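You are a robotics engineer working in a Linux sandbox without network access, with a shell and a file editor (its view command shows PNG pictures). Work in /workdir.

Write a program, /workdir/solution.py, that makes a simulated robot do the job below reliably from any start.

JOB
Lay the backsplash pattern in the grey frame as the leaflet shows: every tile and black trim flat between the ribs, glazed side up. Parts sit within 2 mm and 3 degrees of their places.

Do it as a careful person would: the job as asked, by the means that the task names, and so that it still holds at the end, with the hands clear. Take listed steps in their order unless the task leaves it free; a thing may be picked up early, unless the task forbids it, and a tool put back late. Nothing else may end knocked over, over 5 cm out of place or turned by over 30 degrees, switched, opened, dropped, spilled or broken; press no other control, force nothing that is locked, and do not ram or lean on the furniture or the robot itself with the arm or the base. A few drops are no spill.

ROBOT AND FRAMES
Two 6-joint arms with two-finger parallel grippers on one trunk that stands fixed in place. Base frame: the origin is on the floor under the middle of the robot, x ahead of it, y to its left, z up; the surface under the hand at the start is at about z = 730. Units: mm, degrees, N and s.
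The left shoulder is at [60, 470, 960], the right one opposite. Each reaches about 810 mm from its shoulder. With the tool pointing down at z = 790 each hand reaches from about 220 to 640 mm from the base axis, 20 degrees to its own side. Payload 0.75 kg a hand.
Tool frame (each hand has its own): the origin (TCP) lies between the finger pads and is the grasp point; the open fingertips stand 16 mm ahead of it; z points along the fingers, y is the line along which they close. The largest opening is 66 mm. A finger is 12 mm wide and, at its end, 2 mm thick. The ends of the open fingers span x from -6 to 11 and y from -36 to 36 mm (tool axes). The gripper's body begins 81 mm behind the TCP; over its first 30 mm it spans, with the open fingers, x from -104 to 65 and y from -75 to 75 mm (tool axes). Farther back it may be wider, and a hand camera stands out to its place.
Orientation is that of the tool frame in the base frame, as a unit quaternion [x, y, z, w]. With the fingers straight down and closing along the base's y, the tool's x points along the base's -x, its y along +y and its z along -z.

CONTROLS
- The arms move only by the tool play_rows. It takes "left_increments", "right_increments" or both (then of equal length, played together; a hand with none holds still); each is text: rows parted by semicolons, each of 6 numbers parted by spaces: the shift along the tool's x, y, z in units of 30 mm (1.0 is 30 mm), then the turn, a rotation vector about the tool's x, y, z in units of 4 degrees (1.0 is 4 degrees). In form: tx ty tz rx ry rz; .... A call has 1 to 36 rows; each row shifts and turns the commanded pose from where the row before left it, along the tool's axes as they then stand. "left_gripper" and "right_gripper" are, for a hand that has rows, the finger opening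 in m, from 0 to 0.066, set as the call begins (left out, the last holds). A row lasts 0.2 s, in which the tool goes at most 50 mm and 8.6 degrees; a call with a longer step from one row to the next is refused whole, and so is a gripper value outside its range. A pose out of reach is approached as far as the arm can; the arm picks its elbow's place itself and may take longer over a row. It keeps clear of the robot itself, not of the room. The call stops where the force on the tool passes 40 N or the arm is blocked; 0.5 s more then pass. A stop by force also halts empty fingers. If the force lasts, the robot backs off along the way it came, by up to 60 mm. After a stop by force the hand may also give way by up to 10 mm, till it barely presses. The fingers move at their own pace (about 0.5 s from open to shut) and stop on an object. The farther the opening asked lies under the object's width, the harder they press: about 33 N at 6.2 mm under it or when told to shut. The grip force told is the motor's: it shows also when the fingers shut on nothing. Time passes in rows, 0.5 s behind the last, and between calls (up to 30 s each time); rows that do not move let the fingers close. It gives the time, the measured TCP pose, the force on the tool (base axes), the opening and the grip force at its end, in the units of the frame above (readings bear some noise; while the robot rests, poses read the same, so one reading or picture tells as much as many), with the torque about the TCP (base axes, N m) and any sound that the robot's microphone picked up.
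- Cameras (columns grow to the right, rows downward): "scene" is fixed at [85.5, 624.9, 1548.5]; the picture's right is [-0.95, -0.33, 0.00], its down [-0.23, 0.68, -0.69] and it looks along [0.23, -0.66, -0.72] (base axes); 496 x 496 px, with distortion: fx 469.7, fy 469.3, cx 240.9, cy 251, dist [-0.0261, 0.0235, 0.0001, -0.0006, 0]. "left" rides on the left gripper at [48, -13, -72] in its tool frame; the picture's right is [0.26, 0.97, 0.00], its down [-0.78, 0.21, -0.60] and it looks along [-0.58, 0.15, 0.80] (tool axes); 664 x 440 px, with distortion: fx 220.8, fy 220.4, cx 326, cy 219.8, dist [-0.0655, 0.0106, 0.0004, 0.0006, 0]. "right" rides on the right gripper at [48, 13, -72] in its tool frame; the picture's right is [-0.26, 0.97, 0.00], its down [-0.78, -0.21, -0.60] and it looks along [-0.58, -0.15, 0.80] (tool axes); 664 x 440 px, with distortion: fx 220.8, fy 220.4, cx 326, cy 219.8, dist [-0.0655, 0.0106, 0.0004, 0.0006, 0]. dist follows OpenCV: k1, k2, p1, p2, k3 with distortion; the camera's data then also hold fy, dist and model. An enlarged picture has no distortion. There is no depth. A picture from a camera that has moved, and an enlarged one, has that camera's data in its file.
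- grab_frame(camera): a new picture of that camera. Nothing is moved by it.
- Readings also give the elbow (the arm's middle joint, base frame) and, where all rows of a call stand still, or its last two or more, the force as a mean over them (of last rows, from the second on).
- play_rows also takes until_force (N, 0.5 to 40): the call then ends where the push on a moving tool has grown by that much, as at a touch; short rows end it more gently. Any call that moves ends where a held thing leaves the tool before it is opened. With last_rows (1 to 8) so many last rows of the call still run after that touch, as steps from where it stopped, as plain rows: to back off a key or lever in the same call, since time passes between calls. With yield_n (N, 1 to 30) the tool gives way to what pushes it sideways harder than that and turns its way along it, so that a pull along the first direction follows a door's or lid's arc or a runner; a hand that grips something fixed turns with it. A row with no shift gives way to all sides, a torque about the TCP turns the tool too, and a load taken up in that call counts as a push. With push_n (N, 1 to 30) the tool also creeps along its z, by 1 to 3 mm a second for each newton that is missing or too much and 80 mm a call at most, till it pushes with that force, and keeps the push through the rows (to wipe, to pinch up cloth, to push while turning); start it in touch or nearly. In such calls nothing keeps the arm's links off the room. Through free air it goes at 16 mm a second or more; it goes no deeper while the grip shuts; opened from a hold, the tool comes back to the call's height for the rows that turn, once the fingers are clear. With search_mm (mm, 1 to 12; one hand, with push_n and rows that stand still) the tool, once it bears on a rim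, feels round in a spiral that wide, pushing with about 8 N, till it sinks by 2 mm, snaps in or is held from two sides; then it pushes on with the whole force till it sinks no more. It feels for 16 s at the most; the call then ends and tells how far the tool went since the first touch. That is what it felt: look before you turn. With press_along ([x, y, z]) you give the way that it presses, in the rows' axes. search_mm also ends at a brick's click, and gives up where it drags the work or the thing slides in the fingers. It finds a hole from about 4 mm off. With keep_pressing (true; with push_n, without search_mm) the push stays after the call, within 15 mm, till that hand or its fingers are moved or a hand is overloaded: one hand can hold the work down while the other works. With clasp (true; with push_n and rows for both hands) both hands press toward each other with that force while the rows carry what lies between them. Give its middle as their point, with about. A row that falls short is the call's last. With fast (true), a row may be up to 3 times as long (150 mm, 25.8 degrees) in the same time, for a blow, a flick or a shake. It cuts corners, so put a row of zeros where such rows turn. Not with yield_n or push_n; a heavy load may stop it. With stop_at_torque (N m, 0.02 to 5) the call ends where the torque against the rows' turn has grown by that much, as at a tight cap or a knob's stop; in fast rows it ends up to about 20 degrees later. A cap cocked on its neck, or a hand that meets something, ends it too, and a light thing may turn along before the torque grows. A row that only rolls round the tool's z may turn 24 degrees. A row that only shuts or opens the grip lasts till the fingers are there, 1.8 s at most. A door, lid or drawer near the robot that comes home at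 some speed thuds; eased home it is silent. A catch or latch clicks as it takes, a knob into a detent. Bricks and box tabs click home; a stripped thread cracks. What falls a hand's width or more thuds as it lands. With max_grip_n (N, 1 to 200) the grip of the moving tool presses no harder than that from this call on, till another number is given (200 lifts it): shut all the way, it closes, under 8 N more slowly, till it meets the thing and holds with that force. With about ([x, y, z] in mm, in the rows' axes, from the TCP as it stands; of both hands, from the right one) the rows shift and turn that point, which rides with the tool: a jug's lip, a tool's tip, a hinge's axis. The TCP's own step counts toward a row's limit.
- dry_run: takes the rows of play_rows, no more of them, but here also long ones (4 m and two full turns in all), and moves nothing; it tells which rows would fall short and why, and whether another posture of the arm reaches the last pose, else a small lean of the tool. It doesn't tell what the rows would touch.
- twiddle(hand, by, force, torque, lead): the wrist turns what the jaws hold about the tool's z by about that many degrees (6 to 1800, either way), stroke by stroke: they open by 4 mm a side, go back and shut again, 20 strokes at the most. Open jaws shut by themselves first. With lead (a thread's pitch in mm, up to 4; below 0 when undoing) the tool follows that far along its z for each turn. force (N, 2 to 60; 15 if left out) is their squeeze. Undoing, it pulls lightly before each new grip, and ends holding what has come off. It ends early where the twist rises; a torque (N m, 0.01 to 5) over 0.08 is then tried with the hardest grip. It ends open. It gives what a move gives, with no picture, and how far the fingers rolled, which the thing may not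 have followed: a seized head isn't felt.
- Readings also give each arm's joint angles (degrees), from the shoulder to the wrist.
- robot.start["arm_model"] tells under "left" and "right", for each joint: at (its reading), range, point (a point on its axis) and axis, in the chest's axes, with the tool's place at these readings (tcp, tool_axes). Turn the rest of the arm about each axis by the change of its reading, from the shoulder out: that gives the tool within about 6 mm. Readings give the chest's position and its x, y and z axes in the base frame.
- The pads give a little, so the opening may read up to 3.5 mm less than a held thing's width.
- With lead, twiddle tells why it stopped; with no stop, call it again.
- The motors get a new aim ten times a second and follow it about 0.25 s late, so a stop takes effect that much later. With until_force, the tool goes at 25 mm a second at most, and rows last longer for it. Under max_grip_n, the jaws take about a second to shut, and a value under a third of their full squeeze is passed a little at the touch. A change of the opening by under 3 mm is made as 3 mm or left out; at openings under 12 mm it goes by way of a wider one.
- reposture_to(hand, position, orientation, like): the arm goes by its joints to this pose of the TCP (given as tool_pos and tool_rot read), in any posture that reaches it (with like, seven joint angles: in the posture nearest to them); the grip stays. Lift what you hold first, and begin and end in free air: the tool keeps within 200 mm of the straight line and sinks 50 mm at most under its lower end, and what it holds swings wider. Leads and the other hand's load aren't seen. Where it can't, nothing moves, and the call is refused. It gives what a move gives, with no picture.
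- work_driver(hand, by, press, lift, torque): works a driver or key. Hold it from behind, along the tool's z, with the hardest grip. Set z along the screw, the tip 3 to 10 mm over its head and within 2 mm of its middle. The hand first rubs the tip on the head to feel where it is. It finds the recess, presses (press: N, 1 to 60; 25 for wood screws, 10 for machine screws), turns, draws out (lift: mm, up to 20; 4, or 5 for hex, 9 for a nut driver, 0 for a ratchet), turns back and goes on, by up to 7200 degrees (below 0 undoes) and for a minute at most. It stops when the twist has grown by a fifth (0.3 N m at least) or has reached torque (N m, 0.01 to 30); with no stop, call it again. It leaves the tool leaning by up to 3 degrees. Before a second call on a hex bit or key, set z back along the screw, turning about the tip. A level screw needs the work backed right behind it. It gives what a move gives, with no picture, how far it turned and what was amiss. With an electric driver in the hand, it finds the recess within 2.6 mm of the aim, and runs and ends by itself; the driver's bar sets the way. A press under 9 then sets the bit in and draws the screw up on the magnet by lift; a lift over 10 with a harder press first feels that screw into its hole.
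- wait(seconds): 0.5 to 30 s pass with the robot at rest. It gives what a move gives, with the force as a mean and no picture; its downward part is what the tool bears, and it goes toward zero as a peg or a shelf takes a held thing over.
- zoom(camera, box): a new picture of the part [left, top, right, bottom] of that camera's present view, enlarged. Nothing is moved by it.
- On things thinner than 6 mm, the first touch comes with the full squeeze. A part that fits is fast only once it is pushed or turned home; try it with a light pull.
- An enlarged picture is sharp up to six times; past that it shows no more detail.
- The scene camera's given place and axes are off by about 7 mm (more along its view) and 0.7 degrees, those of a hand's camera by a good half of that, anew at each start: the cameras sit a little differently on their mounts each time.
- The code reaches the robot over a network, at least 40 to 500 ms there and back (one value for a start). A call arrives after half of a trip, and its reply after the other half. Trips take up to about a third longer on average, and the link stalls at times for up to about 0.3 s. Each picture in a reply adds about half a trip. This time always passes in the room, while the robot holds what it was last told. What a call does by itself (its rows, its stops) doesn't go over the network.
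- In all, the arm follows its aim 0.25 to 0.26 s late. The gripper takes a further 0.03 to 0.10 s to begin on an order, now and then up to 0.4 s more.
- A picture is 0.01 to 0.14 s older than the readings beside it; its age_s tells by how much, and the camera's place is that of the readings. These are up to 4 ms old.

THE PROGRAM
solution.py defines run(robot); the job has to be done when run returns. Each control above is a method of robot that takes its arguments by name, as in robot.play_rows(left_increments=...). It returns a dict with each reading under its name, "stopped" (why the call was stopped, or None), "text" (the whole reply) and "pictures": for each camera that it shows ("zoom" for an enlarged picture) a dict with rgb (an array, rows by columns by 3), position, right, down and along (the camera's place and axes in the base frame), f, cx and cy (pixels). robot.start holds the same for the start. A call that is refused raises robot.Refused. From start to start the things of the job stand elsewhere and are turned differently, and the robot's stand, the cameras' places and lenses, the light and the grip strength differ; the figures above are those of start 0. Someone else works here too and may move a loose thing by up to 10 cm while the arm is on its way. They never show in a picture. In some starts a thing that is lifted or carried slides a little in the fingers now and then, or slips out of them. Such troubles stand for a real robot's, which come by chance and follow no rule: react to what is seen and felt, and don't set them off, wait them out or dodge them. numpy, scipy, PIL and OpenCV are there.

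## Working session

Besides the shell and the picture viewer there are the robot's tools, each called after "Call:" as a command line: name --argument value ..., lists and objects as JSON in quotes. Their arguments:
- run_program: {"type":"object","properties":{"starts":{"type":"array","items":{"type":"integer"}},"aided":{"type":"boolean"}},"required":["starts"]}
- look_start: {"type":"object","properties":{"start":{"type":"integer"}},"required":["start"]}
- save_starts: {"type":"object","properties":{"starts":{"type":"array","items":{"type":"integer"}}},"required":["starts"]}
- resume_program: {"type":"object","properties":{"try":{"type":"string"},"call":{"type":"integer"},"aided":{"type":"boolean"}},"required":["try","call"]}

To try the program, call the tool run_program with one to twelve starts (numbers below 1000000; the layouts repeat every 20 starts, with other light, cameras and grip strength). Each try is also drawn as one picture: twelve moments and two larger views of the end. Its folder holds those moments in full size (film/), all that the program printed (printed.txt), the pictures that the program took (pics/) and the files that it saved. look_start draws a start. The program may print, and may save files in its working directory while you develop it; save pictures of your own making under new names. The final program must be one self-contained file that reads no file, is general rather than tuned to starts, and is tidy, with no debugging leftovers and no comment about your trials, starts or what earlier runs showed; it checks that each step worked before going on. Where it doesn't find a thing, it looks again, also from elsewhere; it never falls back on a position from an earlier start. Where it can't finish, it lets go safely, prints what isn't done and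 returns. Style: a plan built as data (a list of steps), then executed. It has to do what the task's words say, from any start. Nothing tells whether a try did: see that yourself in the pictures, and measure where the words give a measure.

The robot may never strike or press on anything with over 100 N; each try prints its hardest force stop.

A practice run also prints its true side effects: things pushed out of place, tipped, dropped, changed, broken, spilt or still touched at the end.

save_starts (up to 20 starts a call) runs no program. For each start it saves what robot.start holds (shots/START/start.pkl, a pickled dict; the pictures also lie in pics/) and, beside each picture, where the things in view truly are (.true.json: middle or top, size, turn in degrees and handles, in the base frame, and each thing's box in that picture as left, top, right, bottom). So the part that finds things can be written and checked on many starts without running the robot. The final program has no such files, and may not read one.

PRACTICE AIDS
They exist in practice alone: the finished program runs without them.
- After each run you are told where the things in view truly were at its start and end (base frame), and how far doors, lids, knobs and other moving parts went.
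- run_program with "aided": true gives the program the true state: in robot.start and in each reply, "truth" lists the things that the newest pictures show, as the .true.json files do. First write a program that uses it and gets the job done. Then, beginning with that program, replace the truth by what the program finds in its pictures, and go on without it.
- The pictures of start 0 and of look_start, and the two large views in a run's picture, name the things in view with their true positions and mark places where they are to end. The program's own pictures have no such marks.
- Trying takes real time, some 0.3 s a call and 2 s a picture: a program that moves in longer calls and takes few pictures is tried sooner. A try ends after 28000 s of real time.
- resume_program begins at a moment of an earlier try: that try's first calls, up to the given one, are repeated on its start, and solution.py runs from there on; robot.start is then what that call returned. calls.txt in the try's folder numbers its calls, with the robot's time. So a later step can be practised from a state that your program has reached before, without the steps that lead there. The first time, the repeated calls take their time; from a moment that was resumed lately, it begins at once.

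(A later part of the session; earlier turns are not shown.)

```bash
cd /workdir/dev/src; cat 30_view.py 40_world.py
```

```text
# ---------------------------------------------------------------- pictures

# A finger, in the tool frame, with y counted from its pad: the tip's corners and the edges that start there.
TIP_NEAR, TIP_OUTER, TIP_FAR = np.array([[7.79, 0, 17.39], [7.67, 1.58, 17.78], [-2.06, -0.15, 17.04]])
EDGE_OUTER, EDGE_FAR = np.array([[0.195, 0.442, -1], [-0.368, 0.102, -1]])
FINGER_BULK = [
    np.array([TIP_NEAR, TIP_OUTER, TIP_FAR, TIP_OUTER + 66 * EDGE_OUTER, TIP_FAR + 75 * EDGE_FAR, (20, 5, -49)]),
    np.array([(x, y, z) for x, z in ((21, -41), (27, -46), (30, -53), (30, -80), (-20, -80), (-20, -52))
              for y in (4, 28)] + [(30, 45, -80), (-33, 45, -80)], float)]


def camera_mount(side):
    """The hand camera's nominal pose in the tool frame."""
    sign = SIDES[side]
    along, right = np.array([-0.5767, 0.1525 * sign, 0.8026]), np.array([0.2556 * sign, 0.9668, 0.0])
    return axes_pose((48.3, -12.8 * sign, -72.2), right, np.cross(along, right), along)


def axes_pose(position, *axes):
    pose = motion(*position)
    pose[:3, :3] = Rotation.from_matrix(np.transpose(axes)).as_matrix()
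    return pose


def on_finger(points, sign, opening):
    return (np.asarray(points) + (0, opening / 2, 0)) * (1, sign, 1)


def colour_planes(shades):
    red, green, blue = np.moveaxis(shades, -1, 0)
    return np.stack([red - blue, green - (red + blue) / 2, (red + green + blue) / 3], -1)


class View:
    """A hand camera's picture, freed of distortion, with the arm's state at that moment."""

    def __init__(self, arm, picture):
        self.arm, self.opening = arm, arm.opening
        given = axes_pose(picture["position"], picture["right"], picture["down"], picture["along"])
        self.joints = inverse(arm.side, given @ inv(camera_mount(arm.side)))
        self.focal, self.centre = picture["f"], np.array([picture["cx"], picture["cy"]])
        rgb = picture["rgb"].astype(np.float32)
        self.outside = np.ones(rgb.shape[:2], np.uint8)
        self.outside[3:-3, 3:-3] = 0
        if "dist" in picture:
            lens = np.array([[self.focal, 0, self.centre[0]], [0, picture["fy"], self.centre[1]], [0, 0, 1]])
            self.centre = self.centre + 30
            ideal = np.array([[self.focal, 0, self.centre[0]], [0, self.focal, self.centre[1]], [0, 0, 1]])
            maps = cv2.initUndistortRectifyMap(lens, np.array(picture["dist"]), None, ideal,
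                                               (rgb.shape[1] + 60, rgb.shape[0] + 60), cv2.CV_32FC1)
            rgb = cv2.remap(rgb, *maps, cv2.INTER_CUBIC, borderMode=cv2.BORDER_REPLICATE).clip(0, 255)
            self.outside = cv2.remap(self.outside, *maps, cv2.INTER_NEAREST, borderValue=1)
            self.outside[:, :3] = self.outside[:, -3:] = self.outside[:3] = self.outside[-3:] = 1
        self.rgb = rgb
        self.shades = np.log(rgb + 5)
        self.light = self.shades.mean(2)
        self.glazes = {}

    @property
    def from_tool(self):
        return inv(camera_mount(self.arm.side)) @ motion(*self.arm.mount_error)

    @property
    def from_base(self):
        return self.from_tool @ inv(forward(self.arm.side, self.joints + self.arm.offsets))

    def project(self, points):
        return points[..., :2] / np.maximum(points[..., 2:], 1.0) * self.focal + self.centre

    def at(self, image, pixels):
        rows = np.clip(pixels[..., 1] + 0.5, 0, image.shape[0] - 1).astype(int)
        return image[rows, np.clip(pixels[..., 0] + 0.5, 0, image.shape[1] - 1).astype(int)]

    @cached_property
    def hues(self):
        return colour_planes(blurred(self.shades, 0.8) - np.float32(np.log(self.arm.grey + 5)))

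    def brightened(self, points):
        """This view, made so much lighter that white glaze at these points counts as white even in the shade."""
        view, lightness = copy(self), np.median(self.at(self.hues, self.project(points))[:, 2])
        view.hues, view.glazes = self.hues + np.float32((0, 0, np.clip(0.33 - lightness, 0, 0.6))), {}
        return view

    def glaze(self, colour):
        """Two planes: one in which this glaze stands out, and how like the glaze each pixel is."""
        if colour not in self.glazes:
            mix, limits = map(np.float32, GLAZES[colour])
            inside = np.minimum(self.hues - limits[:, 0], limits[:, 1] - self.hues) / np.float32((0.1, 0.06, 0.15))
            balanced = self.rgb * np.float32(140 / self.arm.grey)
            red, green, blue = cv2.split(balanced)
            highest = np.maximum(np.maximum(red, green), blue)
            colourfulness = highest - np.minimum(np.minimum(red, green), blue)
            self.glazes[colour] = np.dstack([balanced @ mix[:3] + colourfulness * (mix[3] + mix[4] / (highest + 20)),
                                             np.clip(0.5 + np.minimum.reduce(cv2.split(inside)) / 2, 0, 1)])
        return self.glazes[colour]

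    def covered(self, solids=(), margin=2):
        """The pixels that show the fingers or one of these convex solids (corners in the camera's frame)."""
        fingers = [apply(self.from_tool, on_finger(bulk, sign, self.opening))
                   for bulk in FINGER_BULK for sign in (1, -1)]
        mask = np.zeros_like(self.outside)
        for corners in fingers + list(solids):
            front, back = corners[corners[:, 2] > 5], corners[corners[:, 2] <= 5]
            cuts = [a + (b - a) * (a[2] - 5) / (a[2] - b[2]) for a in front for b in back]
            if len(front):
                outline = cv2.convexHull(np.round(self.project(np.array([*front, *cuts]))).astype(np.int32))
                cv2.fillConvexPoly(mask, outline, 1)
        mask[int(self.centre[1] + 0.7 * self.focal):] = 1
        return (cv2.dilate(mask, np.ones((2 * margin + 1,) * 2, np.uint8)) | self.outside) > 0

    def profiles(self, image, pixels, normals, reach):
        """The image along each normal, in half pixels, averaged a little along the edge."""
        across = np.arange(-2 * reach, 2 * reach + 1)[:, None, None] / 2
        along = np.array([-1.5, 0, 1.5])[:, None]
        grid = pixels[:, None, None] + across * normals[:, None, None] + along * (normals[:, None, None, ::-1] * (-1, 1))
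        grid = grid.astype(np.float32).reshape(len(pixels), -1, 2)
        values = cv2.remap(image, grid, None, cv2.INTER_CUBIC, borderMode=cv2.BORDER_REPLICATE)
        return values.reshape(len(pixels), -1, 3, *image.shape[2:]).mean(2)


@dataclass
class Edges:
    """Points on a model's edges, how such an edge shows in a picture, and how far the real ones may lie off."""
    points: np.ndarray
    directions: np.ndarray
    image: np.ndarray
    response: callable
    hidden: np.ndarray
    slop: float = 0.0

    def find(self, view, pose, reach):
        """The visible points' count, and for those found: the points, their pixels and the edges' normals."""
        seen = apply(pose, self.points)
        pixels = view.project(seen)
        tangents = view.project(apply(pose, self.points + 0.1 * self.directions)) - pixels
        normals = tangents[:, ::-1] * (-1, 1) / (norm(tangents, axis=1)[:, None] + 1e-12)
        visible = (seen[:, 2] > 15) & (norm(seen, axis=1) < 2.3 * view.focal) & ~view.at(self.hidden, pixels)
        points, pixels, normals = self.points[visible], pixels[visible], normals[visible]
        if not len(points):
            return 0, points, pixels, normals
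        reach += round(2 * self.slop * view.focal / np.median(seen[visible, 2]))
        strength = self.response(view.profiles(self.image, pixels, normals, reach + 3))[:, 6:-6]
        best = np.clip(strength.argmax(1), 1, strength.shape[1] - 2)
        before, peak, after = (strength[np.arange(len(best)), best + k] for k in (-1, 0, 1))
        offset = (best + 0.5 * (before - after) / np.minimum(before - 2 * peak + after, -1e-9)) / 2 - reach
        found = (peak > 1) & (peak >= before) & (peak >= after)
        return len(points), points[found], (pixels + offset[:, None] * normals)[found], normals[found]


def ridge_response(profiles):
    return -gaussian_filter1d(profiles - profiles.mean(1, keepdims=True), 1.6, axis=1, order=2) * 170


def falling_response(level):
    """The response to a drop by about this much, going outward."""
    return lambda profiles: -gaussian_filter1d(profiles, 1.6, axis=1, order=1) * 6 / level


@dataclass
class Fit:
    """A model's pose in the camera's frame, what the picture tells about it, and how many edge points agree."""
    pose: np.ndarray
    information: np.ndarray
    agreeing: int
    visible: int

    @property
    def support(self):
        return self.agreeing / max(self.visible, 1)


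def fit_edges(view, pose, prior, edge_sets, reaches, expected=None, swell=0.01):
    """Adjusts a model's pose to its edges. The prior is a covariance about the expected pose, in the model's frame.
    All edges together may seem to lie farther in or out than they do, by about swell pixels."""
    expected = pose if expected is None else expected
    stiffness, bias = block_diag(inv(prior), swell ** -2), 0.0
    for reach in reaches:
        counts, *marks = zip(*(edges.find(view, pose, reach) for edges in edge_sets))
        slops = np.repeat([edges.slop for edges in edge_sets], [len(points) for points in marks[0]])
        points, pixels, normals = map(np.vstack, marks)
        for _ in range(4):
            seen = apply(pose, points)
            noise = np.hypot(1, 2 * slops * view.focal / seen[:, 2])
            misses = ((view.project(seen) - pixels) * normals).sum(1) + bias
            slopes = np.c_[normals, -(normals * seen[:, :2]).sum(1) / seen[:, 2]] * (view.focal / seen[:, 2:])
            slopes = slopes @ pose[:3, :3]
            jacobian = np.c_[slopes, np.radians(np.cross(points, slopes)), np.ones(len(points))]
            weighted = jacobian.T * (2 / (noise ** 2 + (6 * misses / reach) ** 2))
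            information = weighted @ jacobian
            pull = weighted @ misses + stiffness @ np.r_[twist(inv(expected) @ pose), bias]
            change = -np.linalg.solve(information + stiffness, pull)
            pose, bias = pose @ motion(*change[:6]), bias + change[6]
    shared = np.outer(information[:6, 6], information[6, :6]) / (information + stiffness)[6, 6]
    agreeing = int((np.abs(misses) < noise * min(1.5, 0.5 * reaches[-1])).sum())
    return Fit(pose, information[:6, :6] - shared, agreeing, sum(counts))


def search(view, pose, prior, stages, seed=0, count=1500):
    """Random search, ever narrower, for the pose that puts each stage's weighted points on its image's high values."""
    random, root, best = np.random.default_rng(seed), np.linalg.cholesky(prior), np.zeros((1, 6))
    for width, terms in stages:
        trials = best[random.integers(len(best), size=count)] + random.normal(size=(count, 6)) @ root.T * width
        turns = Rotation.from_rotvec(trials[:, 3:], degrees=True).as_matrix()
        scores = 0
        for image, points, weights in terms:
            placed = points @ turns.transpose(0, 2, 1) + trials[:, None, :3]
            scores = scores + (view.at(image, view.project(apply(pose, placed))) * weights).sum(1)
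        best = trials[np.argsort(-scores)[:20]]
    return pose @ motion(*best[0])


def blurred(image, sigma):
    return cv2.GaussianBlur(image.astype(np.float32), (0, 0), sigma)


def locate_fingers(view):
    """The tool frame as the camera truly sees it, from the outlines of the dark fingers."""
    outline = [TIP_OUTER + 28 * EDGE_OUTER, TIP_OUTER, TIP_NEAR, TIP_FAR, TIP_FAR + 30 * EDGE_FAR]
    lines = []
    for sign in (1, -1):
        corners = on_finger(outline, sign, view.opening)[::sign]
        lines += zip(corners, corners[1:])
    points, directions = sample_lines(lines, 1.0, 0.6)
    outward = np.cross(directions, apply(inv(view.from_tool), np.zeros(3)) - points)
    outward /= norm(outward, axis=1)[:, None]
    dark = -np.tanh(3 * (view.light - np.log(90.0))) * (1 - view.outside)
    pairs, weights = np.vstack([points - outward, points + outward])[::3], np.repeat([1, -1], len(points))[::3]
    scale = view.focal / 220
    stages = [(width, [(blurred(dark, blur * scale), pairs, weights)]) for width, blur in ((1, 3), (0.4, 2), (0.15, 1))]
    prior = spread(5, 4, 5, 0.4, 0.4, 0.4)
    nominal = inv(camera_mount(view.arm.side))
    edges = Edges(points, directions, -view.rgb.mean(2), falling_response(20), view.outside > 0)
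    return fit_edges(view, search(view, nominal, prior, stages), prior, [edges], (6, 4, 3, 3), nominal)


# ---------------------------------------------------------------- the frame and the parts

def rib_lines():
    """The ribs' crests in the frame, in pieces one grid step long, and the four outer ribs."""
    pieces = set()
    for place in itertools.chain(*LEAFLET[:3]):
        length, width, _ = SIZES[place.shape]
        for start, end in rectangle(length + 3, width + 3):
            ends = apply(place.pose, np.linspace(start, end, 1 + round(norm(np.subtract(end, start)) / GRID)))
            ends = [(round(x), round(y), RIB_HEIGHT) for x, y, _ in ends]
            pieces.update(tuple(sorted(pair)) for pair in zip(ends, ends[1:]))
    return sorted(pieces) + rectangle(*OUTER_RIBS, RIB_HEIGHT)


RIB_POINTS, RIB_DIRECTIONS = sample_lines(rib_lines(), 4.0, 3.0)


def over_frame(frame, points):
    return np.all(np.abs(apply(inv(frame), points)[..., :2]) < np.divide(FRAME_SIZE, 2), axis=-1)



def on_board(board, points, margin=0.0):
    """Whether points lie over the board, whose pose is that of the frame at first. Beyond its far end stands the
    leaflet, with tiles pictured on it. The margin keeps away from the other three edges."""
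    ahead, aside = np.moveaxis((points - board[:3, 3])[..., :2], -1, 0)
    return (margin - 260 < ahead) & (ahead < 135) & (np.abs(aside) < 520 - 3 * margin)
```

```bash
cd /workdir/dev/src; cat 45_parts.py 47_frame.py
```

```text
@dataclass(eq=False)
class Part:
    """A tile or trim. Its pose has the origin in the middle of the upper face and x along the long side. A trim that
    has fallen over has its glaze toward y (fallen is 1) or away from it (-1). A stray part has left the spot where
    it lay at first. A laid part has a place, and a seat: its pose in the frame."""
    colour: str
    shape: str
    pose: np.ndarray
    fallen: int = 0
    stray: bool = False
    place: Place = None
    seat: np.ndarray = None

    @property
    def kind(self):
        return self.colour, self.shape

    @property
    def face(self):
        return "clay" if self.fallen else self.colour

    @property
    def size(self):
        length, width, height = SIZES[self.shape]
        return np.array((length, height, width) if self.fallen else (length, width, height))

    @property
    def is_trim(self):
        return "trim" in self.shape

    @property
    def turns(self):
        """The turns after which it has the same outline."""
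        return (0, 90, 180, 270) if self.shape == "square" else (0, 180)

    @property
    def view_yaws(self):
        """The hand's yaws for a picture of all of it: a trim lies across the picture."""
        return [wrap(heading(self.pose) + turn) for turn in (90, -90)] if self.is_trim else [0]

    def contains(self, points, grow=0.0):
        inside = apply(inv(self.pose), points) + (0, 0, self.size[2] / 2)
        return np.all(np.abs(inside) < self.size / 2 + grow, axis=-1)

    def spans(self, points, grow=0.0):
        """Which of the points lie above or below it."""
        return np.all(np.abs(apply(inv(self.pose), points)[..., :2]) < self.size[:2] / 2 + grow, axis=-1)

    def blocks(self, eye, points):
        """Which of the points it hides from the eye."""
        start, ends = (apply(inv(self.pose), p) + (0, 0, self.size[2] / 2) for p in (eye, points))
        half = self.size / 2 + (2.0, 2.0, 0.3)
        crossings = (np.array([-half, half])[:, None] - start) / (ends - start + 1e-9)
        return crossings.min(0).max(1) < np.minimum(crossings.max(0).min(1), 1.0)

    def corners(self, grow=0.0):
        length, width = self.size[:2] / 2 + grow
        return box_corners((-length, length), (-width, width), (0, -self.size[2]))

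    def grid(self, grow=0.0, z=0.0):
        """Points all over its upper face, or a level parallel to it."""
        return box_corners(*(np.linspace(-half, half, int(half / 4) + 2) for half in self.size[:2] / 2 + grow), (z,))

    def solid(self, view, grow=2.0):
        """Its corners in the camera's frame."""
        return apply(view.from_base @ self.pose, self.corners(grow))

    def nearest_turn(self, pose):
        """That turn of the pose which is nearest to its own."""
        return min((pose @ motion(rz=turn) for turn in self.turns), key=lambda pose: abs(heading(inv(pose) @ self.pose)))

    def offsets_from(self, pose):
        """How far its upper corners lie from where they would at that pose: along, across and in height."""
        corners = self.corners()[::2]
        return apply(inv(self.nearest_turn(pose)) @ self.pose, corners) - corners


GLAZE_DEPTH, GLAZE_RADIUS, GLAZE_INSET, CLAY_INSET = 2.7, 1.5, 0.1, 0.8


def outline(part, eye):
    """Points on the outline of the rounded glaze, or of a fallen trim's clay, as seen from this point, and the
    outline's directions."""
    points, directions = sample_lines(rectangle(*part.size[:2]), 3.0 if part.is_trim else 2.0, 2.5, 14)
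    outward, up = np.cross(directions, (0, 0, 1)), np.array([0.0, 0.0, 1.0])
    facing = (((eye - points) * outward).sum(1) > 0)[:, None]
    if part.fallen:
        glazed = outward[:, 1:2] * part.fallen > 0.5
        return points - np.where(glazed, GLAZE_DEPTH * outward, facing * part.size[2] * up), directions
    centres = points - GLAZE_RADIUS * (outward + up)
    across = np.cross(directions, eye - centres)
    across /= norm(across, axis=1)[:, None]
    return np.where(facing, points - GLAZE_DEPTH * up - GLAZE_INSET * outward,
                    centres + GLAZE_RADIUS * across), directions


def glaze_response(profiles):
    """A drop in contrast with the glaze just inside it and, preferably, none outside."""
    contrast, likeness = np.moveaxis(profiles, -1, 0)
    inside = np.max([np.roll(likeness, k, axis=1) for k in (3, 4, 5, 6)], 0)
    outside = np.min([np.roll(likeness, -k, axis=1) for k in (3, 4, 5, 6)], 0)
    return -gaussian_filter1d(contrast, 1.6, axis=1, order=1) * inside * (1 - 0.5 * outside)


def visible_edges(part, eye):
    """The part's edges as seen from this point: for each colour that they bound, points and directions. White glaze
    fades into the shade on a tile's side, and black into the shadow at a trim's ends: there the clay is taken."""
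    points, directions = outline(part, eye)
    (length, width, height), side = part.size, int(np.sign(eye[1]))
    if part.face == "white" and not part.place:
        facing = (np.cross(directions, (0, 0, 1)) * (eye - points)).sum(1) > 0.003 * eye @ eye
        return [("white", points[~facing], directions[~facing]), ("clay", points[facing], -directions[facing])]
    if part.face != "black" or abs(eye[1]) < 0.27 * eye[2] + width / 2:
        return [(part.face, points, directions)]
    ends = [[(end * (length / 2 - CLAY_INSET), side * width / 2, z) for z in (-GLAZE_DEPTH, RIB_HEIGHT - height)][::end * side]
            for end in (1, -1) if end * eye[0] < length / 2]
    lengthwise = np.abs(directions[:, 0]) > 0.5
    return [("black", points[lengthwise], directions[lengthwise]), ("clay", *sample_lines(ends, 0.7, 2.0))]


def part_edges(view, part, pose, hidden, others=(), into=np.eye(4)):
    """The edges of a part at about this pose in the camera, as those of a model in which it has the pose into."""
    camera = inv(view.from_base)
    for colour, points, directions in visible_edges(part, inv(pose)[:3, 3]):
        in_base, shown = apply(camera @ pose, points), np.ones(len(points), bool)
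        for other in others:
            if other is not part:
                shown &= ~other.blocks(camera[:3, 3], in_base)
        yield Edges(apply(into, points[shown]), directions[shown] @ into[:3, :3].T, view.glaze(colour),
                    glaze_response, hidden)


def fit_part(view, part, pose, prior, others):
    """The part's pose in the camera, from a guess with this covariance. Against others of its colour it has no edge,
    except where it lies on them and shows its side."""
    alike, eye = [other for other in others if other.face == part.face], inv(pose)[:3, 3]
    beside = [other for other in alike if other.pose[2, 3] > part.pose[2, 3] - 6]
    plain = cv2.erode(np.uint8(view.glaze(part.face)[..., 1] > 0.5), np.ones((7, 7), np.uint8)) > 0
    behind, near = (view.covered([other.solid(view, 0.0) for other in group], margin=1) for group in (alike, beside))
    hidden = behind & plain | near | view.covered()
    points, directions = (values[::2] for values in outline(part, eye))
    outward = np.cross(directions, eye - points) * 2.5 / view.focal
    glaze = (view.glaze(part.face)[..., 1] - 0.5) * ~hidden
    rim = np.vstack([points - outward, points + outward]), np.repeat([1.0, -0.8], len(points))
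    stages = [(width, [(blurred(glaze, blur), *rim)]) for width, blur in ((1, 5), (0.5, 3), (0.25, 2), (0.1, 1.5))]
    fits = []
    for start, first_reaches in ((pose, (5, 4)), (search(view, pose, prior, stages, count=400), (10, 6))):
        for reaches in (first_reaches, (4, 3, 2)):
            edges = list(part_edges(view, part, start, hidden, others))
            fit = fit_edges(view, start, prior, edges, reaches, pose, swell=0.7 if part.is_trim else 0.01)
            start = fit.pose
        fits.append(fit)
    return max(fits, key=lambda fit: fit.agreeing)


def likeness_along(view, part, pose, colour, y):
    """How like this colour the picture is along a line at the level of the part's upper face."""
    line = np.linspace((-0.45 * part.size[0], y, 0), (0.45 * part.size[0], y, 0), 30)
    return view.at(view.glaze(colour)[..., 1], view.project(apply(pose, line))).mean()


def locate(view, part, doubt, others, from_base):
    """Corrects a part's pose by a picture, and finds out on which side a fallen trim has its glaze. Returns the
    fit, or None if the part is not there."""
    options = []
    for side in (1, -1) if part.fallen else (0,):
        fit = fit_part(view, replace(part, fallen=side), from_base @ part.pose, doubt, others)
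        glaze = likeness_along(view, part, fit.pose, part.colour, side * (part.size[1] - GLAZE_DEPTH) / 2)
        options.append((fit.support + 2 * glaze, fit, side, glaze))
    _, fit, side, glaze = max(options, key=first)
    say("locate", part.shape, [(round(a, 2), f.agreeing, f.visible, s) for a, f, s, _ in options], twist(inv(from_base @ part.pose) @ fit.pose))  # DEV
    if fit.support < 0.6 or fit.agreeing < 25 or glaze < 0.2 and norm(fit.pose[:3, 3]) < 230:
        return None
    part.pose, part.fallen = inv(from_base) @ fit.pose, side
    return fit


def bed(part, frame, others):
    """Puts a guessed part level on what lies under it. Returns the doubt about that pose."""
    spots = apply(part.pose, part.grid(-2))
    on_frame = frame[2, 3] + RIB_HEIGHT * (np.arange(len(spots)) % 2)
    levels = np.where(over_frame(frame, spots), on_frame, BOARD_Z)
    for other in others:
        levels = np.where(other.spans(spots, 1.5), np.maximum(levels, other.pose[2, 3]), levels)
    span = np.ptp(levels)
    part.pose = motion(*part.pose[:2, 3], levels.max() - span / 3 + part.size[2], rz=heading(part.pose))
    pitch, roll = 0.15 + 0.6 * np.degrees(span / part.size[:2])
    return spread(5, 5, 0.5 + span / 3, 0.1 if part.is_trim else roll, pitch, 4)


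def guesses(view, blank, frame, board, known):
    """Parts like the blank that could explain patches of its colour in this picture which no known part does. A tile
    that lies on its own colour gives itself away by its side, which is a blemish on the tiles under it."""
    camera, (length, width, _) = inv(view.from_base), blank.size
    fringe = cv2.dilate(view.covered().astype(np.uint8), np.ones((5, 5), np.uint8)) > 0
    alike = [part for part in known if blank.face in (part.face, "clay")]
    explained, like = view.covered([part.solid(view) for part in alike]), view.glaze(blank.face)[..., 1] > 0.5
    faces = view.covered([part.solid(view, -3.0)[::2] for part in alike if part.place and not part.is_trim], margin=0)
    patches, blemishes = (cv2.morphologyEx(np.uint8(mask), cv2.MORPH_OPEN, np.ones((size, size), np.uint8))
                          for mask, size in ((like & ~explained, 3), (faces & ~like & ~fringe & (not blank.is_trim), 2)))
    scores = np.where(patches, 1.0, np.where(explained & (like | blank.is_trim), 0.0, -1.0))
    for contour in cv2.findContours(patches | blemishes, cv2.RETR_LIST, cv2.CHAIN_APPROX_NONE)[0]:
        pixels = contour[:, 0].astype(float)
        rays = np.c_[(pixels - view.centre) / view.focal, np.ones(len(pixels))] @ camera[:3, :3].T
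        if len(pixels) < 30 or view.at(fringe, pixels).any() or rays[:, 2].max() > -0.4:
            continue
        part = replace(blank, pose=motion(z=FLOOR_Z))
        for _ in range(2):
            rim = (camera[:2, 3] + rays[:, :2] * (part.pose[2, 3] - camera[2, 3]) / rays[:, 2:]).astype(np.float32)
            middle, sides, yaw = cv2.minAreaRect(rim)
            part.pose = motion(*middle, part.pose[2, 3], rz=yaw + 90 * (sides[0] < sides[1]))
            bed(part, frame, known)
        share = cv2.contourArea(rim) / (length * width)
        least, most = (0.2, 2.0 if blank.fallen else 1.4) if blank.is_trim else (0.03, 1.4)
        if (not least < share < most or max(sides) > 1.15 * np.hypot(length, width)
                or not (on_board(board, part.pose[:3, 3]) or over_frame(frame, part.pose[:3, 3]))):
            continue
        if share < 0.8 or max(sides) < 0.92 * length:
            flanks = sample_lines(rectangle(length, width, -6.0), 3.0, 1.0)[0]
            stages = [(narrow, [(blurred(scores, 0.5 + 2 * narrow), part.grid(-2), 1.0),
                                (blurred(blemishes, 0.5 + 3 * narrow), flanks, 1.0)]) for narrow in (1, 0.4, 0.15)]
            doubt = spread(length / 4, width / 4, 0.1, 0.1, 0.1, 2) if part.is_trim else spread(20, 20, 0.1, 0.1, 0.1, 50)
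            part.pose = camera @ search(view, view.from_base @ part.pose, doubt, stages)
        yield part


def is_new(view, part, fit, frame, known):
    """Whether the fit shows a part that is not known yet, and not just the frame's shaded side or the glaze of a
    trim that lies on its side."""
    beyond = -np.sign(inv(fit.pose)[1, 3]) * (part.size[1] / 2 + 6)
    underside = apply(part.pose, part.grid(-2, -part.size[2]))
    return (fit.support > 0.78 and fit.agreeing > 0.35 * len(outline(part, np.ones(3))[0])
            and np.mean(over_frame(frame, underside) & (underside[:, 2] < FLOOR_Z - 7)) < 0.1
            and not any(other.spans(apply(part.pose, part.grid()), 3).mean() > 0.75
                        for other in known if other.colour == part.colour)
            and not (part.face == "black" and likeness_along(view, part, fit.pose, "clay", beyond) > 0.5))

def frame_edges(view, pose, parts):
    """The ribs and the laid tiles' outlines, for the frame at about this pose in the camera."""
    laid = [replace(part, pose=inv(view.from_base) @ pose @ part.seat) for part in parts if part.place]
    loose = [part.solid(view) for part in parts if not part.place]
    hidden = view.covered(loose)
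    return [Edges(RIB_POINTS, RIB_DIRECTIONS, view.light, ridge_response,
                  view.covered(loose + [part.solid(view, 1.0) for part in laid]), slop=0.15),
            *(replace(edges, slop=0.5) for part in laid if not part.is_trim
              for edges in part_edges(view, part, pose @ part.seat, hidden, laid, part.seat))]


def rough_frame(view, pose, prior, parts, seed):
    """Finds the frame roughly: bluer than the board round it, with dark grooves along its ribs, and by its tiles."""
    hidden = view.covered([part.solid(view) for part in parts if not part.place])
    laid = [replace(part, pose=part.seat) for part in parts if part.place]
    warmth = colour_planes(view.shades)[..., 0]
    cool, warm = np.percentile(warmth[~hidden], (8, 60))
    coolness = np.tanh(((cool + warm) / 2 - warmth) * 8) * ~hidden
    inner, outer = (sample_lines(rectangle(FRAME_SIZE[0] + grow, FRAME_SIZE[1] + grow, z), 16, 4)[0]
                    for grow, z in ((-14, 0), (24, BOARD_Z - FLOOR_Z)))
    bare = RIB_POINTS[::3] - (0, 0, 3)
    for part in laid:
        bare = bare[~part.contains(bare, 3)]
    middle = bare[::4]
    rim = (np.vstack([inner, middle, outer]), np.repeat([0.02, 0.01, -0.03], [len(inner), len(middle), len(outer)]))
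    faces = {}
    for part in laid:
        spots = sample_lines(rectangle(*part.size[:2] - 8), 30.0, 3.0)[0]
        faces[part.colour] = [*faces.get(part.colour, []), *apply(part.pose, spots)]
    near_fingers = cv2.dilate(hidden.astype(np.uint8), np.ones((7, 7), np.uint8)) > 0
    stages = []
    for width, blur, share in ((1, 4, 0.3), (0.5, 4, 0.5), (0.25, 3, 1), (0.12, 2, 1), (0.06, 1.5, 1), (0.03, 1.2, 1)):
        grooves = np.clip(blurred(view.light, 2.5 * blur) - blurred(view.light, blur), -0.04, 0.04) * ~near_fingers
        glazes = [(blurred(view.glaze(colour)[..., 1] * ~hidden, blur), np.array(spots), 0.06)
                  for colour, spots in faces.items()]
        stages.append((width, [(blurred(coolness, blur), *rim), (grooves, bare, share), *glazes]))
    return search(view, pose, prior, stages, seed)


def fit_frame(view, pose, prior, parts):
    """The frame's pose in the camera. Where its edges do not match at once, it is searched for."""
    fits = [fit_edges(view, pose, prior, frame_edges(view, pose, parts), (6, 4, 3, 3, 3))]
    wider = prior + spread(3, 3, 2, 0.5, 0.5, 0.7)
    for seed in range(4):
        if fits[-1].support > 0.75 or fits[0].visible < 60:
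            break
        start = rough_frame(view, pose, wider, parts, seed)
        fits.append(fit_edges(view, start, wider, frame_edges(view, start, parts), (4, 3, 3, 3), pose))
    return max(fits, key=lambda fit: fit.agreeing)


class Calibration:
    """A Kalman filter over the frame's pose and both arms' joint offsets and camera mounts."""

    def __init__(self, arms):
        self.arms = arms
        self.frame_state = np.array([480.0, 20.0, FLOOR_Z, 0.0])
        self.doubt_all(70)

    def doubt_all(self, shift):
        self.covariance = spread(shift, shift, 2, 5, *([2.0] * 6 + [0.3] * 6) * 2)

    @property
    def frame(self):
        return motion(*self.frame_state[:3], rz=self.frame_state[3])

    def adjust(self, change):
        self.frame_state += change[:4]
        for arm, part in zip(self.arms.values(), change[4:].reshape(2, 12)):
            arm.offsets += part[:6]
            arm.mount_error += part[6:]

    def loosen(self, shift, turn):
        """Allows that the frame has moved by about this much."""
        self.covariance[:4, :4] += spread(shift, shift, 0, turn)

    def predict(self, view):
        """The frame's pose in the camera, and its derivative by the filter's state."""
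        pose, columns = view.from_base @ self.frame, []
        for change in np.eye(len(self.covariance)) * 0.01:
            self.adjust(change)
            columns.append(twist(inv(pose) @ view.from_base @ self.frame) / 0.01)
            self.adjust(-change)
        return pose, np.transpose(columns)

    def expect(self, view):
        pose, slopes = self.predict(view)
        return pose, slopes @ self.covariance @ slopes.T + spread(0.5, 0.5, 0.5, 0.1, 0.1, 0.1)

    def update(self, view, fit):
        noise = inv(fit.information + 1e-4 * np.eye(6)) * 4 + spread(0.3, 0.3, 0.3, 0.07, 0.07, 0.07)
        total = np.zeros(len(self.covariance))
        for _ in range(3):
            pose, slopes = self.predict(view)
            gain = self.covariance @ slopes.T @ inv(slopes @ self.covariance @ slopes.T + noise)
            change = gain @ (twist(inv(pose) @ fit.pose) + slopes @ total) - total
            self.adjust(change)
            total += change
        self.covariance -= gain @ slopes @ self.covariance
        self.covariance = (self.covariance + self.covariance.T) / 2 + spread(0, 0, 0, 0, *([0.02] * 6 + [0] * 6) * 2)
```

```bash
cd /workdir/dev/src; cat 50_plan.py
```

```text
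# ---------------------------------------------------------------- choosing grips

HAND_BULK = np.vstack([box_corners((-100, 65), (-75, 75), (-81, -111)), box_corners((-45, 45), (-95, 95), (-115,)),
                       box_corners((-50, 50), (-50, 50), (-HAND,))])
HAND_UNDERSIDE = np.vstack([box_corners(np.linspace(-104, 65, 8), (-75, -55, -30, 0, 30, 55, 75), (-81,)),
                            box_corners(np.linspace(-104, 65, 8), (-75, 75), (-98,)),
                            box_corners((-45, -15, 15, 45), (-95, 95), (-115,))])
FINGER_OUTSIDE = np.array([corner + height * np.array(edge) for height in (0, 6, 14)
                           for corner, edge in ((TIP_OUTER, EDGE_OUTER), (TIP_FAR + (0, 1.7, 0), (-0.37, 0.44, -1)))])
FINGER_SHANK = np.vstack([box_corners((-20, 30), (26,), (-55,)),
                          [TIP_OUTER + height * EDGE_OUTER for height in (22, 34, 46, 58)]])
# The robot keeps its hands in front of its chest, and their low parts in front of its base.
CHEST_FRONT, BASE_FRONT, BASE_TOP = 125.0, 183.0, 840.0
PICK_HOVER, LAY_HOVER, CARRY_CLEARANCE = 32.0, 16.0, 14.0
# A shove starts with the middle of the fingertips this far from the part, and touches it after the run-up.
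SHOVE_START, RUN_UP = 12.0, 7.0
LEANS = (0, 8, 16, 22, 27, 31, 35, 38)
# Where one hand holds a fallen trim out to the other: the place, the headings, and how far it is rolled toward upright.
MEETING, MEETING_YAWS, MEETING_ROLL = np.array([380.0, 0.0, 850.0]), (-30, 0, 30), 35
HANDOVER_COST, RETRY_COST = 40.0, 25.0
LINE_OF_SIGHT = np.array([-0.2, 0.0, 0.98])


def both_fingers(points, opening):
    return np.vstack([on_finger(points, sign, opening) for sign in (1, -1)])


def clear_of_trunk(arm, pose, opening=FULL_OPENING, margin=0.0):
    if min(pose[0, 3], pose[0, 3] - HAND * pose[0, 2]) > BASE_FRONT + 160 + margin:
        return True
    as_read = forward(arm.side, arm.joints_for(pose))
    low = apply(as_read, np.vstack([both_fingers(np.vstack([FINGER_SHANK, FINGER_OUTSIDE]), opening), HAND_UNDERSIDE]))
    return (apply(as_read, HAND_BULK)[:, 0].min() > CHEST_FRONT + margin
            and not np.any((low[:, 0] < BASE_FRONT + margin) & (low[:, 2] < BASE_TOP)))


def viewpoint(arm, target, distance, yaws, slant):
    """A pose within reach from which the camera sees the target in the clear part of its picture, with the hand at
    about one of these yaws and leaning by about the slant. It backs off as far as it must to stay above the parts."""
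    bearing = np.degrees(np.arctan2(*(target - shoulder(arm.side))[1::-1]))
    options = [(abs(lean - slant) + abs(wrap(bearing - yaw)) * (0.1 + 0.5 * swing), yaw + swing * wrap(bearing - yaw), lean)
               for yaw in yaws for lean in range(-20, 55, 5) for swing in (0, 0.25, 0.5, 0.75, 1)]
    for _, yaw, lean in sorted(options):
        pose = tool_pose(target, yaw, lean) @ motion(*-camera_mount(arm.side)[:3, 3] - distance * LINE_OF_SIGHT)
        lacking = max(0.0, FLOOR_Z + 45 - apply(pose, [TIP, *HAND_UNDERSIDE])[:, 2].min())
        pose = pose @ motion(*lacking / (pose[2, :3] @ LINE_OF_SIGHT) * LINE_OF_SIGHT)
        if arm.reaches(pose, 4) and clear_of_trunk(arm, pose, margin=30):
            return pose
    return None


@dataclass(frozen=True)
class Grip:
    """Where the fingers come down at a part: the tool's lean along the part and its roll across it, how far off the
    middle and how deep the fingertips are, and their opening."""
    lean: float
    roll: float
    offset: float
    depth: float
    opening: float
    cost: float

    @cached_property
    def tool(self):
        """The tool's pose in the part's."""
        pose = motion(rx=self.roll) @ tool_pose((0, 0, 0), lean=self.lean)
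        (x, y, _), lowest = apply(pose, TIP), apply(pose, [TIP_NEAR, TIP_FAR])[:, 2].min()
        return shifted(pose, (self.offset - x, -y, -lowest - self.depth))


def pinches(part, leans, rolls, offsets, depths, rooms):
    """Grips across the part's width, which come down wider than it by the room."""
    return [Grip(lean, roll, offset, depth, part.size[1] + room,
                 abs(lean) + 2 * abs(roll) + 0.25 * abs(offset) + 400 / depth ** 2 + 5 * (14 - room))
            for lean, roll, offset, depth, room in itertools.product(leans, rolls, offsets, depths, rooms)]


def laying_grips(part):
    """Shallow grips, which keep the fingers above the ribs and the laid tiles."""
    return pinches(part, LEANS, (0,), (0, -30) if part.is_trim else (0,), (6.5 if part.is_trim else 5.0,), (14,))


def fetching_grips(part):
    """Grips for merely moving a part, also one that lies close to the robot or to other parts."""
    offsets = (-25,) if part.fallen else (0, 12, -12) if part.shape == "square" else (0, 25, -25)
    depths = (6.0,) if part.fallen else (11.0, 6.5) if part.is_trim else (8.0, 5.0, 3.5)
    rolls = (10, -10, 15, -15, 20, -20, 26, -26) if part.is_trim else ()
    return (pinches(part, LEANS, (0,), offsets, depths, (14, 8))
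            + pinches(part, (0, 16, 27), rolls, offsets[:1], depths[-1:], (8,)))


def shoving_grips(part, half_length, sign):
    """The fingertips behind a part that is to go along its x (sign 1) or against it. Behind a tile they are spread,
    unless the hand is rolled. A hand that leans over the part starts farther off."""
    depths = (part.size[2] / 2 + 1,) if part.is_trim else (7.0, 3.5)
    return [Grip(sign * lean, roll, -sign * (half_length + SHOVE_START + max(0, -10 - lean) * depth / 25), depth,
                 0.0 if roll or part.is_trim else 20.0, abs(lean - 20) / 2 + abs(roll) + 400 / depth ** 2)
            for lean in (-30, -20, -10, 0, 10, 20, 30, 38) for roll in (0, 12, -12, 24, -24) for depth in depths]


@dataclass
class Entry:
    """How a part enters its place: tipped, one corner first, and then drawn toward that corner of the ribs."""
    seat: np.ndarray
    toward: np.ndarray
    roll: float
    pitch: float
    slack: np.ndarray

    @property
    def direction(self):
        """Toward which corner of the frame the part is drawn."""
        return tuple(np.round(self.seat[:2, :2] @ self.toward))

    def corner(self, part):
        return part.size * (*self.toward / 2, -1)

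    def pose(self, part, gap):
        """The part's pose in the frame with its low corner this far from home: along, across and above."""
        corner = self.corner(part)
        return (self.seat @ motion(*corner + np.multiply(gap, (*-self.toward, 1)), -self.toward[1] * self.roll,
                                   self.toward[0] * self.pitch) @ motion(*-corner))


def by_glaze(fallen):
    """The pose of a fallen trim's glazed face in that of its upper face."""
    _, width, height = SIZES["long trim"]
    return motion(0, fallen * height / 2, -width / 2, rx=-90 * fallen)


@dataclass
class Step:
    """What one arm does with a part, which is turned so against its grip: lay it by an entry, put it down at a pose,
    stand it up with the other arm's step, shove it by a distance, or clear it away from another part."""
    cost: float
    arm: Arm
    part: Part
    grip: Grip
    turn: float
    action: str = None
    target: object = None


def cheapest(steps, count=None):
    return sorted((step for step in steps if step.cost < np.inf), key=lambda step: step.cost)[:count]


@dataclass
class Planner:
    """Chooses arms and grips that are within reach and clear of everything, for the parts as they lie."""
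    arms: list
    frame: np.ndarray
    board: np.ndarray
    parts: list
    failures: Counter

    def others(self, part):
        return [other for other in self.parts if other is not part]

    def headroom(self, points):
        """How far the lowest of these points is above the board and the ribs."""
        return (points[:, 2] - np.where(over_frame(self.frame, points), self.frame[2, 3] + RIB_HEIGHT, BOARD_Z)).min()

    def covers(self, part, place):
        """Whether a loose part lies over this place."""
        spots = Part(place.colour, place.shape, None).grid(-2)
        return not part.place and part.spans(apply(self.frame @ place.pose, spots)).any()

    def strain(self, arm, part, pose, grip, laying=False):
        """How awkward the grip is with the part at this pose; infinite if it is out of reach or not clear."""
        tool = pose @ grip.tool
        joints = arm.joints_for(tool)
        if not (within_limits(joints, 1) and arm.reaches(raised(tool, PICK_HOVER), 0.5)
                and clear_of_trunk(arm, tool, grip.opening)):
            return np.inf
        body = apply(tool, HAND_UNDERSIDE)
        tips = [both_fingers(FINGER_OUTSIDE, width) for width in (min(part.size[1], grip.opening), grip.opening)]
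        if self.headroom(body) < 8 or self.headroom(apply(tool, np.vstack(tips))) < (-4 if laying else 1):
            return np.inf
        fingers = apply(tool, np.vstack([both_fingers(FINGER_SHANK, part.size[1]), *([] if laying else tips)]))
        lowest = body[:, 2].min()
        for other in self.others(part):
            near = norm(other.pose[:2, 3] - tool[:2, 3]) < other.size[0] / 2 + 90
            if near and other.contains(fingers, 1).any() or lowest < other.pose[2, 3] + 25 and other.contains(body, 6).any():
                return np.inf
        _, lift, elbow, _, _, spin = joints
        return abs(spin) / 15 + max(0.0, 55 - elbow) + 2 * max(0.0, lift - 64)

    def takes(self, arm, part, pose, grips, turns=None):
        """The ways in which the arm can come down at the part if it lies at this pose, the cheapest first."""
        return cheapest(Step(grip.cost + RETRY_COST * self.failures[arm.side, grip]
                             + self.strain(arm, part, pose @ motion(rz=turn), grip), arm, part, grip, turn)
                        for grip in grips for turn in turns or part.turns)

    def fetches(self, arm, part):
        """The ways to take the part as it lies, each with the best depth and opening."""
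        steps = self.takes(arm, part, part.pose, fetching_grips(part))
        return cheapest({(step.grip.lean, step.grip.roll, step.grip.offset, part.fallen and step.turn): step
                         for step in steps[::-1]}.values())

    def entries(self, part, place):
        """The ways into a place, with their costs. A trim is laid sticking out over the rib at one end."""
        length, width, height = SIZES[place.shape]
        laid = [other for other in self.parts if other.place]
        if any(self.covers(other, place) for other in self.others(part)):
            return
        for turn, end, side in itertools.product(part.turns, (1, -1), (1, -1)):
            seat, toward = place.pose @ motion(rz=turn), np.array([end, side])

            def taken(xs, ys):
                spots = apply(self.frame @ seat, box_corners(xs, ys, (6 - height,)))
                return any(other.contains(spots).any() for other in laid)

            low_side, high_side = (taken((-length / 4, length / 4), (sign * (width / 2 + 8),)) for sign in (side, -side))
            high_end = taken((-end * (length / 2 + 8),), (0,))
            if not part.is_trim:
                slack = np.array([1.5 if high_end else 3.5, 3.0 - high_side])
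                for roll in (10, 13, 17, 21)[high_side:]:
                    yield (1.5 * (roll - 10) + 15 * high_end + 130 * low_side,
                           Entry(seat, toward, roll, np.degrees(3.8 / length), slack))
            elif seat[:2, 1] @ seat[:2, 3] * side < 0 and not high_end:
                for roll, out in itertools.product((12, 15, 18, 22), (18, 0.2 * length, 0.35 * length)):
                    yield (2 * (roll - 12) + 0.1 * out + 6 * (end < 0),
                           Entry(seat, toward, roll, np.degrees(RIB_HEIGHT / (length - out)), np.array([out, 4.0])))

    def ways_in(self, arm, part, place):
        """For each grip with which this arm can lay the part: the cost of the best entry, the grip and that entry."""
        entries = sorted(((cost + RETRY_COST * self.failures[arm.side, entry.direction], entry)
                          for cost, entry in self.entries(part, place)), key=first)
        ways = []
        for grip in laying_grips(part):
            best = (np.inf, grip, None)
            for cost, entry in entries:
                if cost < best[0]:
                    cost += self.strain(arm, part, self.frame @ entry.pose(part, (*entry.slack, 0)), grip, laying=True)
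                    best = min(best, (cost, grip, entry), key=first)
            ways.append(best)
        return sorted((way for way in ways if way[0] < np.inf), key=lambda way: way[0] + way[1].cost)

    def lays(self, arm, part, pose, ways):
        """The steps that take the part from this pose into its place."""
        return cheapest(replace(step, cost=step.cost + cost + norm((pose - self.frame)[:2, 3]) / 100,
                                action="lay", target=entry)
                        for cost, grip, entry in ways for step in self.takes(arm, part, pose, [grip]))

    def rests_on_board(self, part, shifts=(40, 30, 20, 60, 90)):
        """Free poses on the board for the part: a little farther out, or beside the frame, the nearest first."""
        spots = [motion(part.pose[0, 3] + shift, part.pose[1, 3], rz=heading(part.pose)) for shift in shifts]
        spots += sorted((self.board @ motion(x, sign * y) for x in (-45, -110, 20) for y in range(205, 390, 35)
                         for sign in (1, -1) if part.is_trim or not shifts),
                        key=lambda spot: norm((spot - part.pose)[:2, 3]))
        for spot in spots:
            pose = raised(spot, BOARD_Z + part.size[2] - spot[2, 3])
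            surroundings = apply(pose, part.grid(8))
            if (on_board(self.board, surroundings, margin=35).all() and not over_frame(self.frame, surroundings).any()
                    and not any(other.spans(surroundings).any() for other in self.others(part))):
                yield 0, pose

    def rests(self, part, arms):
        """Poses in which the part stands firm and level on the ribs and the laid tiles. Each comes with a cost, for
        how much of its outline would not show against tiles of its own colour."""
        others = self.others(part)
        support = np.vstack([apply(self.frame, RIB_POINTS), *(apply(other.pose, other.grid(-3)) for other in others)])
        obstacles = [other for other in others if other.is_trim or not other.place]
        size, surroundings = part.size, part.grid(12)
        rim = sample_lines(rectangle(*size[:2] + 12), 8.0, 0.0)[0]
        yaws, step = ((0, 90), 24) if part.is_trim else (range(0, 90 if part.shape == "square" else 180, 15), 12)
        spots = [self.frame @ motion(x, y, rz=yaw)
                 for x in range(-72, 73, step) for y in range(-120, 121, step) for yaw in yaws]
        for spot in sorted(spots, key=lambda spot: max(norm(spot[:2, 3] - shoulder(arm.side)[:2]) for arm in arms)):
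            below = apply(inv(spot), support)
            margins = (np.abs(below[:, :2]) - size[:2] / 2).max(1)
            height = below[margins < 12, 2].max(initial=0.0)
            firm = below[(margins < -1) & (below[:, 2] > height - 2), :2].astype(np.float32)
            if len(firm) < 3 or cv2.pointPolygonTest(cv2.convexHull(firm), (0.0, 0.0), True) < min(8, size[1] / 5):
                continue
            blended = sum(other.spans(apply(spot, rim)).mean() for other in others if other.colour == part.colour)
            if (blended < 0.4 and on_board(self.board, apply(spot, rim)).all()
                    and not any(other.spans(apply(spot, surroundings)).any() for other in obstacles)):
                yield 80 * blended, raised(spot, height + size[2])

    def handovers(self, fetches, taker, ways):
        """Steps that fetch a part and put it down, farther out on the board or on the frame, for the taker to lay."""
        giver, part, best = fetches[0].arm, fetches[0].part, []
        rests = itertools.chain(self.rests_on_board(part), self.rests(part, (giver, taker)))
        for count, (rest_cost, rest) in enumerate(rests):
            if count > (60 if best else 300):
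                break
            for lay, fetch in itertools.product(self.lays(taker, part, rest, ways)[:1], fetches):
                cost = HANDOVER_COST + rest_cost + fetch.cost + lay.cost
                if not (best and best[0].cost < cost + 5):
                    best = cheapest(best + [
                        replace(fetch, cost=cost + put.cost, action="put_down", target=rest @ motion(rz=put.turn))
                        for put in self.takes(giver, part, rest, [replace(fetch.grip, roll=0, cost=0)])], 1)
        return best

    def stand_ups(self, part, place):
        """Steps that hold a fallen trim out to the other hand, which takes it by its sides and puts it down."""
        standing, steps = replace(part, fallen=0), []
        then = replace(self, parts=[*self.others(part), standing])
        grips = {turn: pinches(standing, (0, 16 * away), (0,), (-30 * away,), (9.0,), (14,))
                 for turn, away in ((0, -1), (180, 1))}
        for giver, taker in itertools.permutations(self.arms):
            offers, sign = [], SIDES[giver.side]
            for fetch, yaw, turn in itertools.product(self.fetches(giver, part), MEETING_YAWS, grips):
                fallen = -part.fallen if fetch.turn else part.fallen
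                meeting = motion(*MEETING, rz=yaw) @ motion(rx=-sign * MEETING_ROLL) @ motion(rz=180 * (fallen == sign))
                cost = fetch.cost + self.strain(giver, part, meeting, replace(fetch.grip, roll=0))
                takes = then.takes(taker, standing, meeting @ by_glaze(fallen), grips[turn], [turn])
                offers += [replace(fetch, cost=cost + take.cost, target=(meeting, take)) for take in takes]
            for offer, layer in itertools.product(cheapest(offers, 1), self.arms):
                meeting, take = offer.target
                steps += [replace(offer, cost=offer.cost + put.cost, action="stand_up", target=(meeting, put))
                          for put in then.handovers([take], layer, then.ways_in(layer, standing, place)[:3])]
        return steps

    def shoves(self, part, way, distance):
        """Steps that shove the part this far, at this angle to its length."""
        steps = []
        for arm, sign in itertools.product(self.arms, (1, -1)):
            turn = (way + 90 - 90 * sign) % 360
            grips = shoving_grips(part, part.size[way // 90 % 2] / 2, sign)
            goal = part.pose @ motion(rz=turn) @ motion(sign * (RUN_UP + distance))
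            steps += [replace(step, cost=step.cost + self.strain(arm, part, goal, step.grip, laying=True),
                              action="shove", target=sign * distance)
                      for step in self.takes(arm, part, part.pose, grips, [turn])]
        return cheapest(steps)

    def shoves_home(self, part, place):
        """Steps for a part that is nearly in its place: a shove from the side on which it rides on a rib. Once
        its other side is down between the ribs, it is pushed until it stops."""
        offsets = part.offsets_from(self.frame @ place.pose)
        if part.fallen or np.any(np.abs(offsets) > ((150, 4, 12) if part.is_trim else (9, 9, 9))):
            return []
        options = []
        for way in (0, 180) if part.is_trim else (0, 90, 180, 270):
            ahead = motion(rz=way)[:3, 0]
            leading = part.corners()[::2] @ ahead > 0
            distance = -(offsets @ ahead).mean()
            options.append((distance + offsets[~leading, 2].mean() - offsets[leading, 2].mean(), way,
                            distance + (PLAY + 3 if offsets[leading, 2].min() < 3 else 1)))
        return self.shoves(part, *max(options)[1:])

    def shoves_clear(self, part):
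        """Steps that shove a part, which no grip fits, away from what hems it in."""
        if any(self.fetches(arm, part) for arm in self.arms):
            return []
        for distance, way in itertools.product((15, 30, 50), (0, 90, 180, 270)):
            goal = part.pose @ motion(*distance * motion(rz=way)[:3, 0])
            if (not any(other.contains(apply(goal, part.grid(-2, -4))).any() for other in self.others(part))
                    and self.headroom(apply(goal, part.grid(-2, -part.size[2]))) > -RIB_HEIGHT - 3
                    and any(self.takes(arm, part, goal, fetching_grips(part)[:12]) for arm in self.arms)):
                steps = self.shoves(part, way, distance + 2)
                if steps:
                    return steps
        return []

    def clears(self, part):
        """Steps that take away a loose part on which this one leans, or which hems it in."""
        spots, steps = apply(part.pose, part.grid()), []
        for other, arm in itertools.product(self.others(part), self.arms):
            closeness = not other.place and other.spans(spots, 2).mean() + other.spans(spots, 12).mean()
            for fetch in self.fetches(arm, other)[:4] if closeness else ():
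                puts = (replace(fetch, cost=fetch.cost + put.cost - 100 * closeness, action="clear_away",
                                target=(rest @ motion(rz=put.turn), part))
                        for _, rest in self.rests_on_board(other, ()) if not other.spans(rest[:3, 3], 25)
                        for put in self.takes(arm, other, rest, [replace(fetch.grip, roll=0)]))
                steps += itertools.islice(puts, 1)
        return cheapest(steps)

    def steps(self, parts, place):
        """Steps that bring one of these parts nearer to this place, the cheapest first."""
        upright = [part for part in parts if not part.fallen]
        if not upright:
            return cheapest(step for part in parts for step in self.stand_ups(part, place))
        ways = {arm: self.ways_in(arm, upright[0], place) for arm in self.arms}
        steps = [step for arm in self.arms for part in upright for step in self.lays(arm, part, part.pose, ways[arm])]
        for giver in self.arms:
            takers = [arm for arm in self.arms if ways[arm] and all(
                HANDOVER_COST + ways[arm][0][0] + ways[arm][0][1].cost + 10 < step.cost for step in steps)]
            nearest = sorted(upright, key=lambda part: abs(norm(part.pose[:3, 3] - shoulder(giver.side)) - 450))
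            fetches = takers and next(filter(None, (self.fetches(giver, part) for part in nearest)), None)
            for taker in takers if fetches else ():
                steps += self.handovers(fetches, taker, ways[taker][:3])
        return cheapest(steps)

    def next_step(self, place):
        """The best step toward filling a place, or None. A stray part comes first, as it may be in the way."""
        loose = [part for part in self.parts if part.kind == place.kind and not part.place]
        loose = [part for part in loose if self.covers(part, place)] or loose
        loose = [part for part in loose if not any(other.contains(apply(part.pose, part.grid(-4, 6))).any()
                                                   for other in self.others(part))] or loose
        strays = [part for part in loose if part.stray]
        choices = [*((self.shoves_home, part, place) for part in strays if self.failures["shove"] < 3),
                   (self.steps, strays, place), *itertools.product((self.shoves_clear, self.clears), strays),
                   (self.steps, loose, place), *itertools.product((self.shoves_clear, self.clears), loose)]
        return next((step for options, *arguments in choices for step in options(*arguments)), None)
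```

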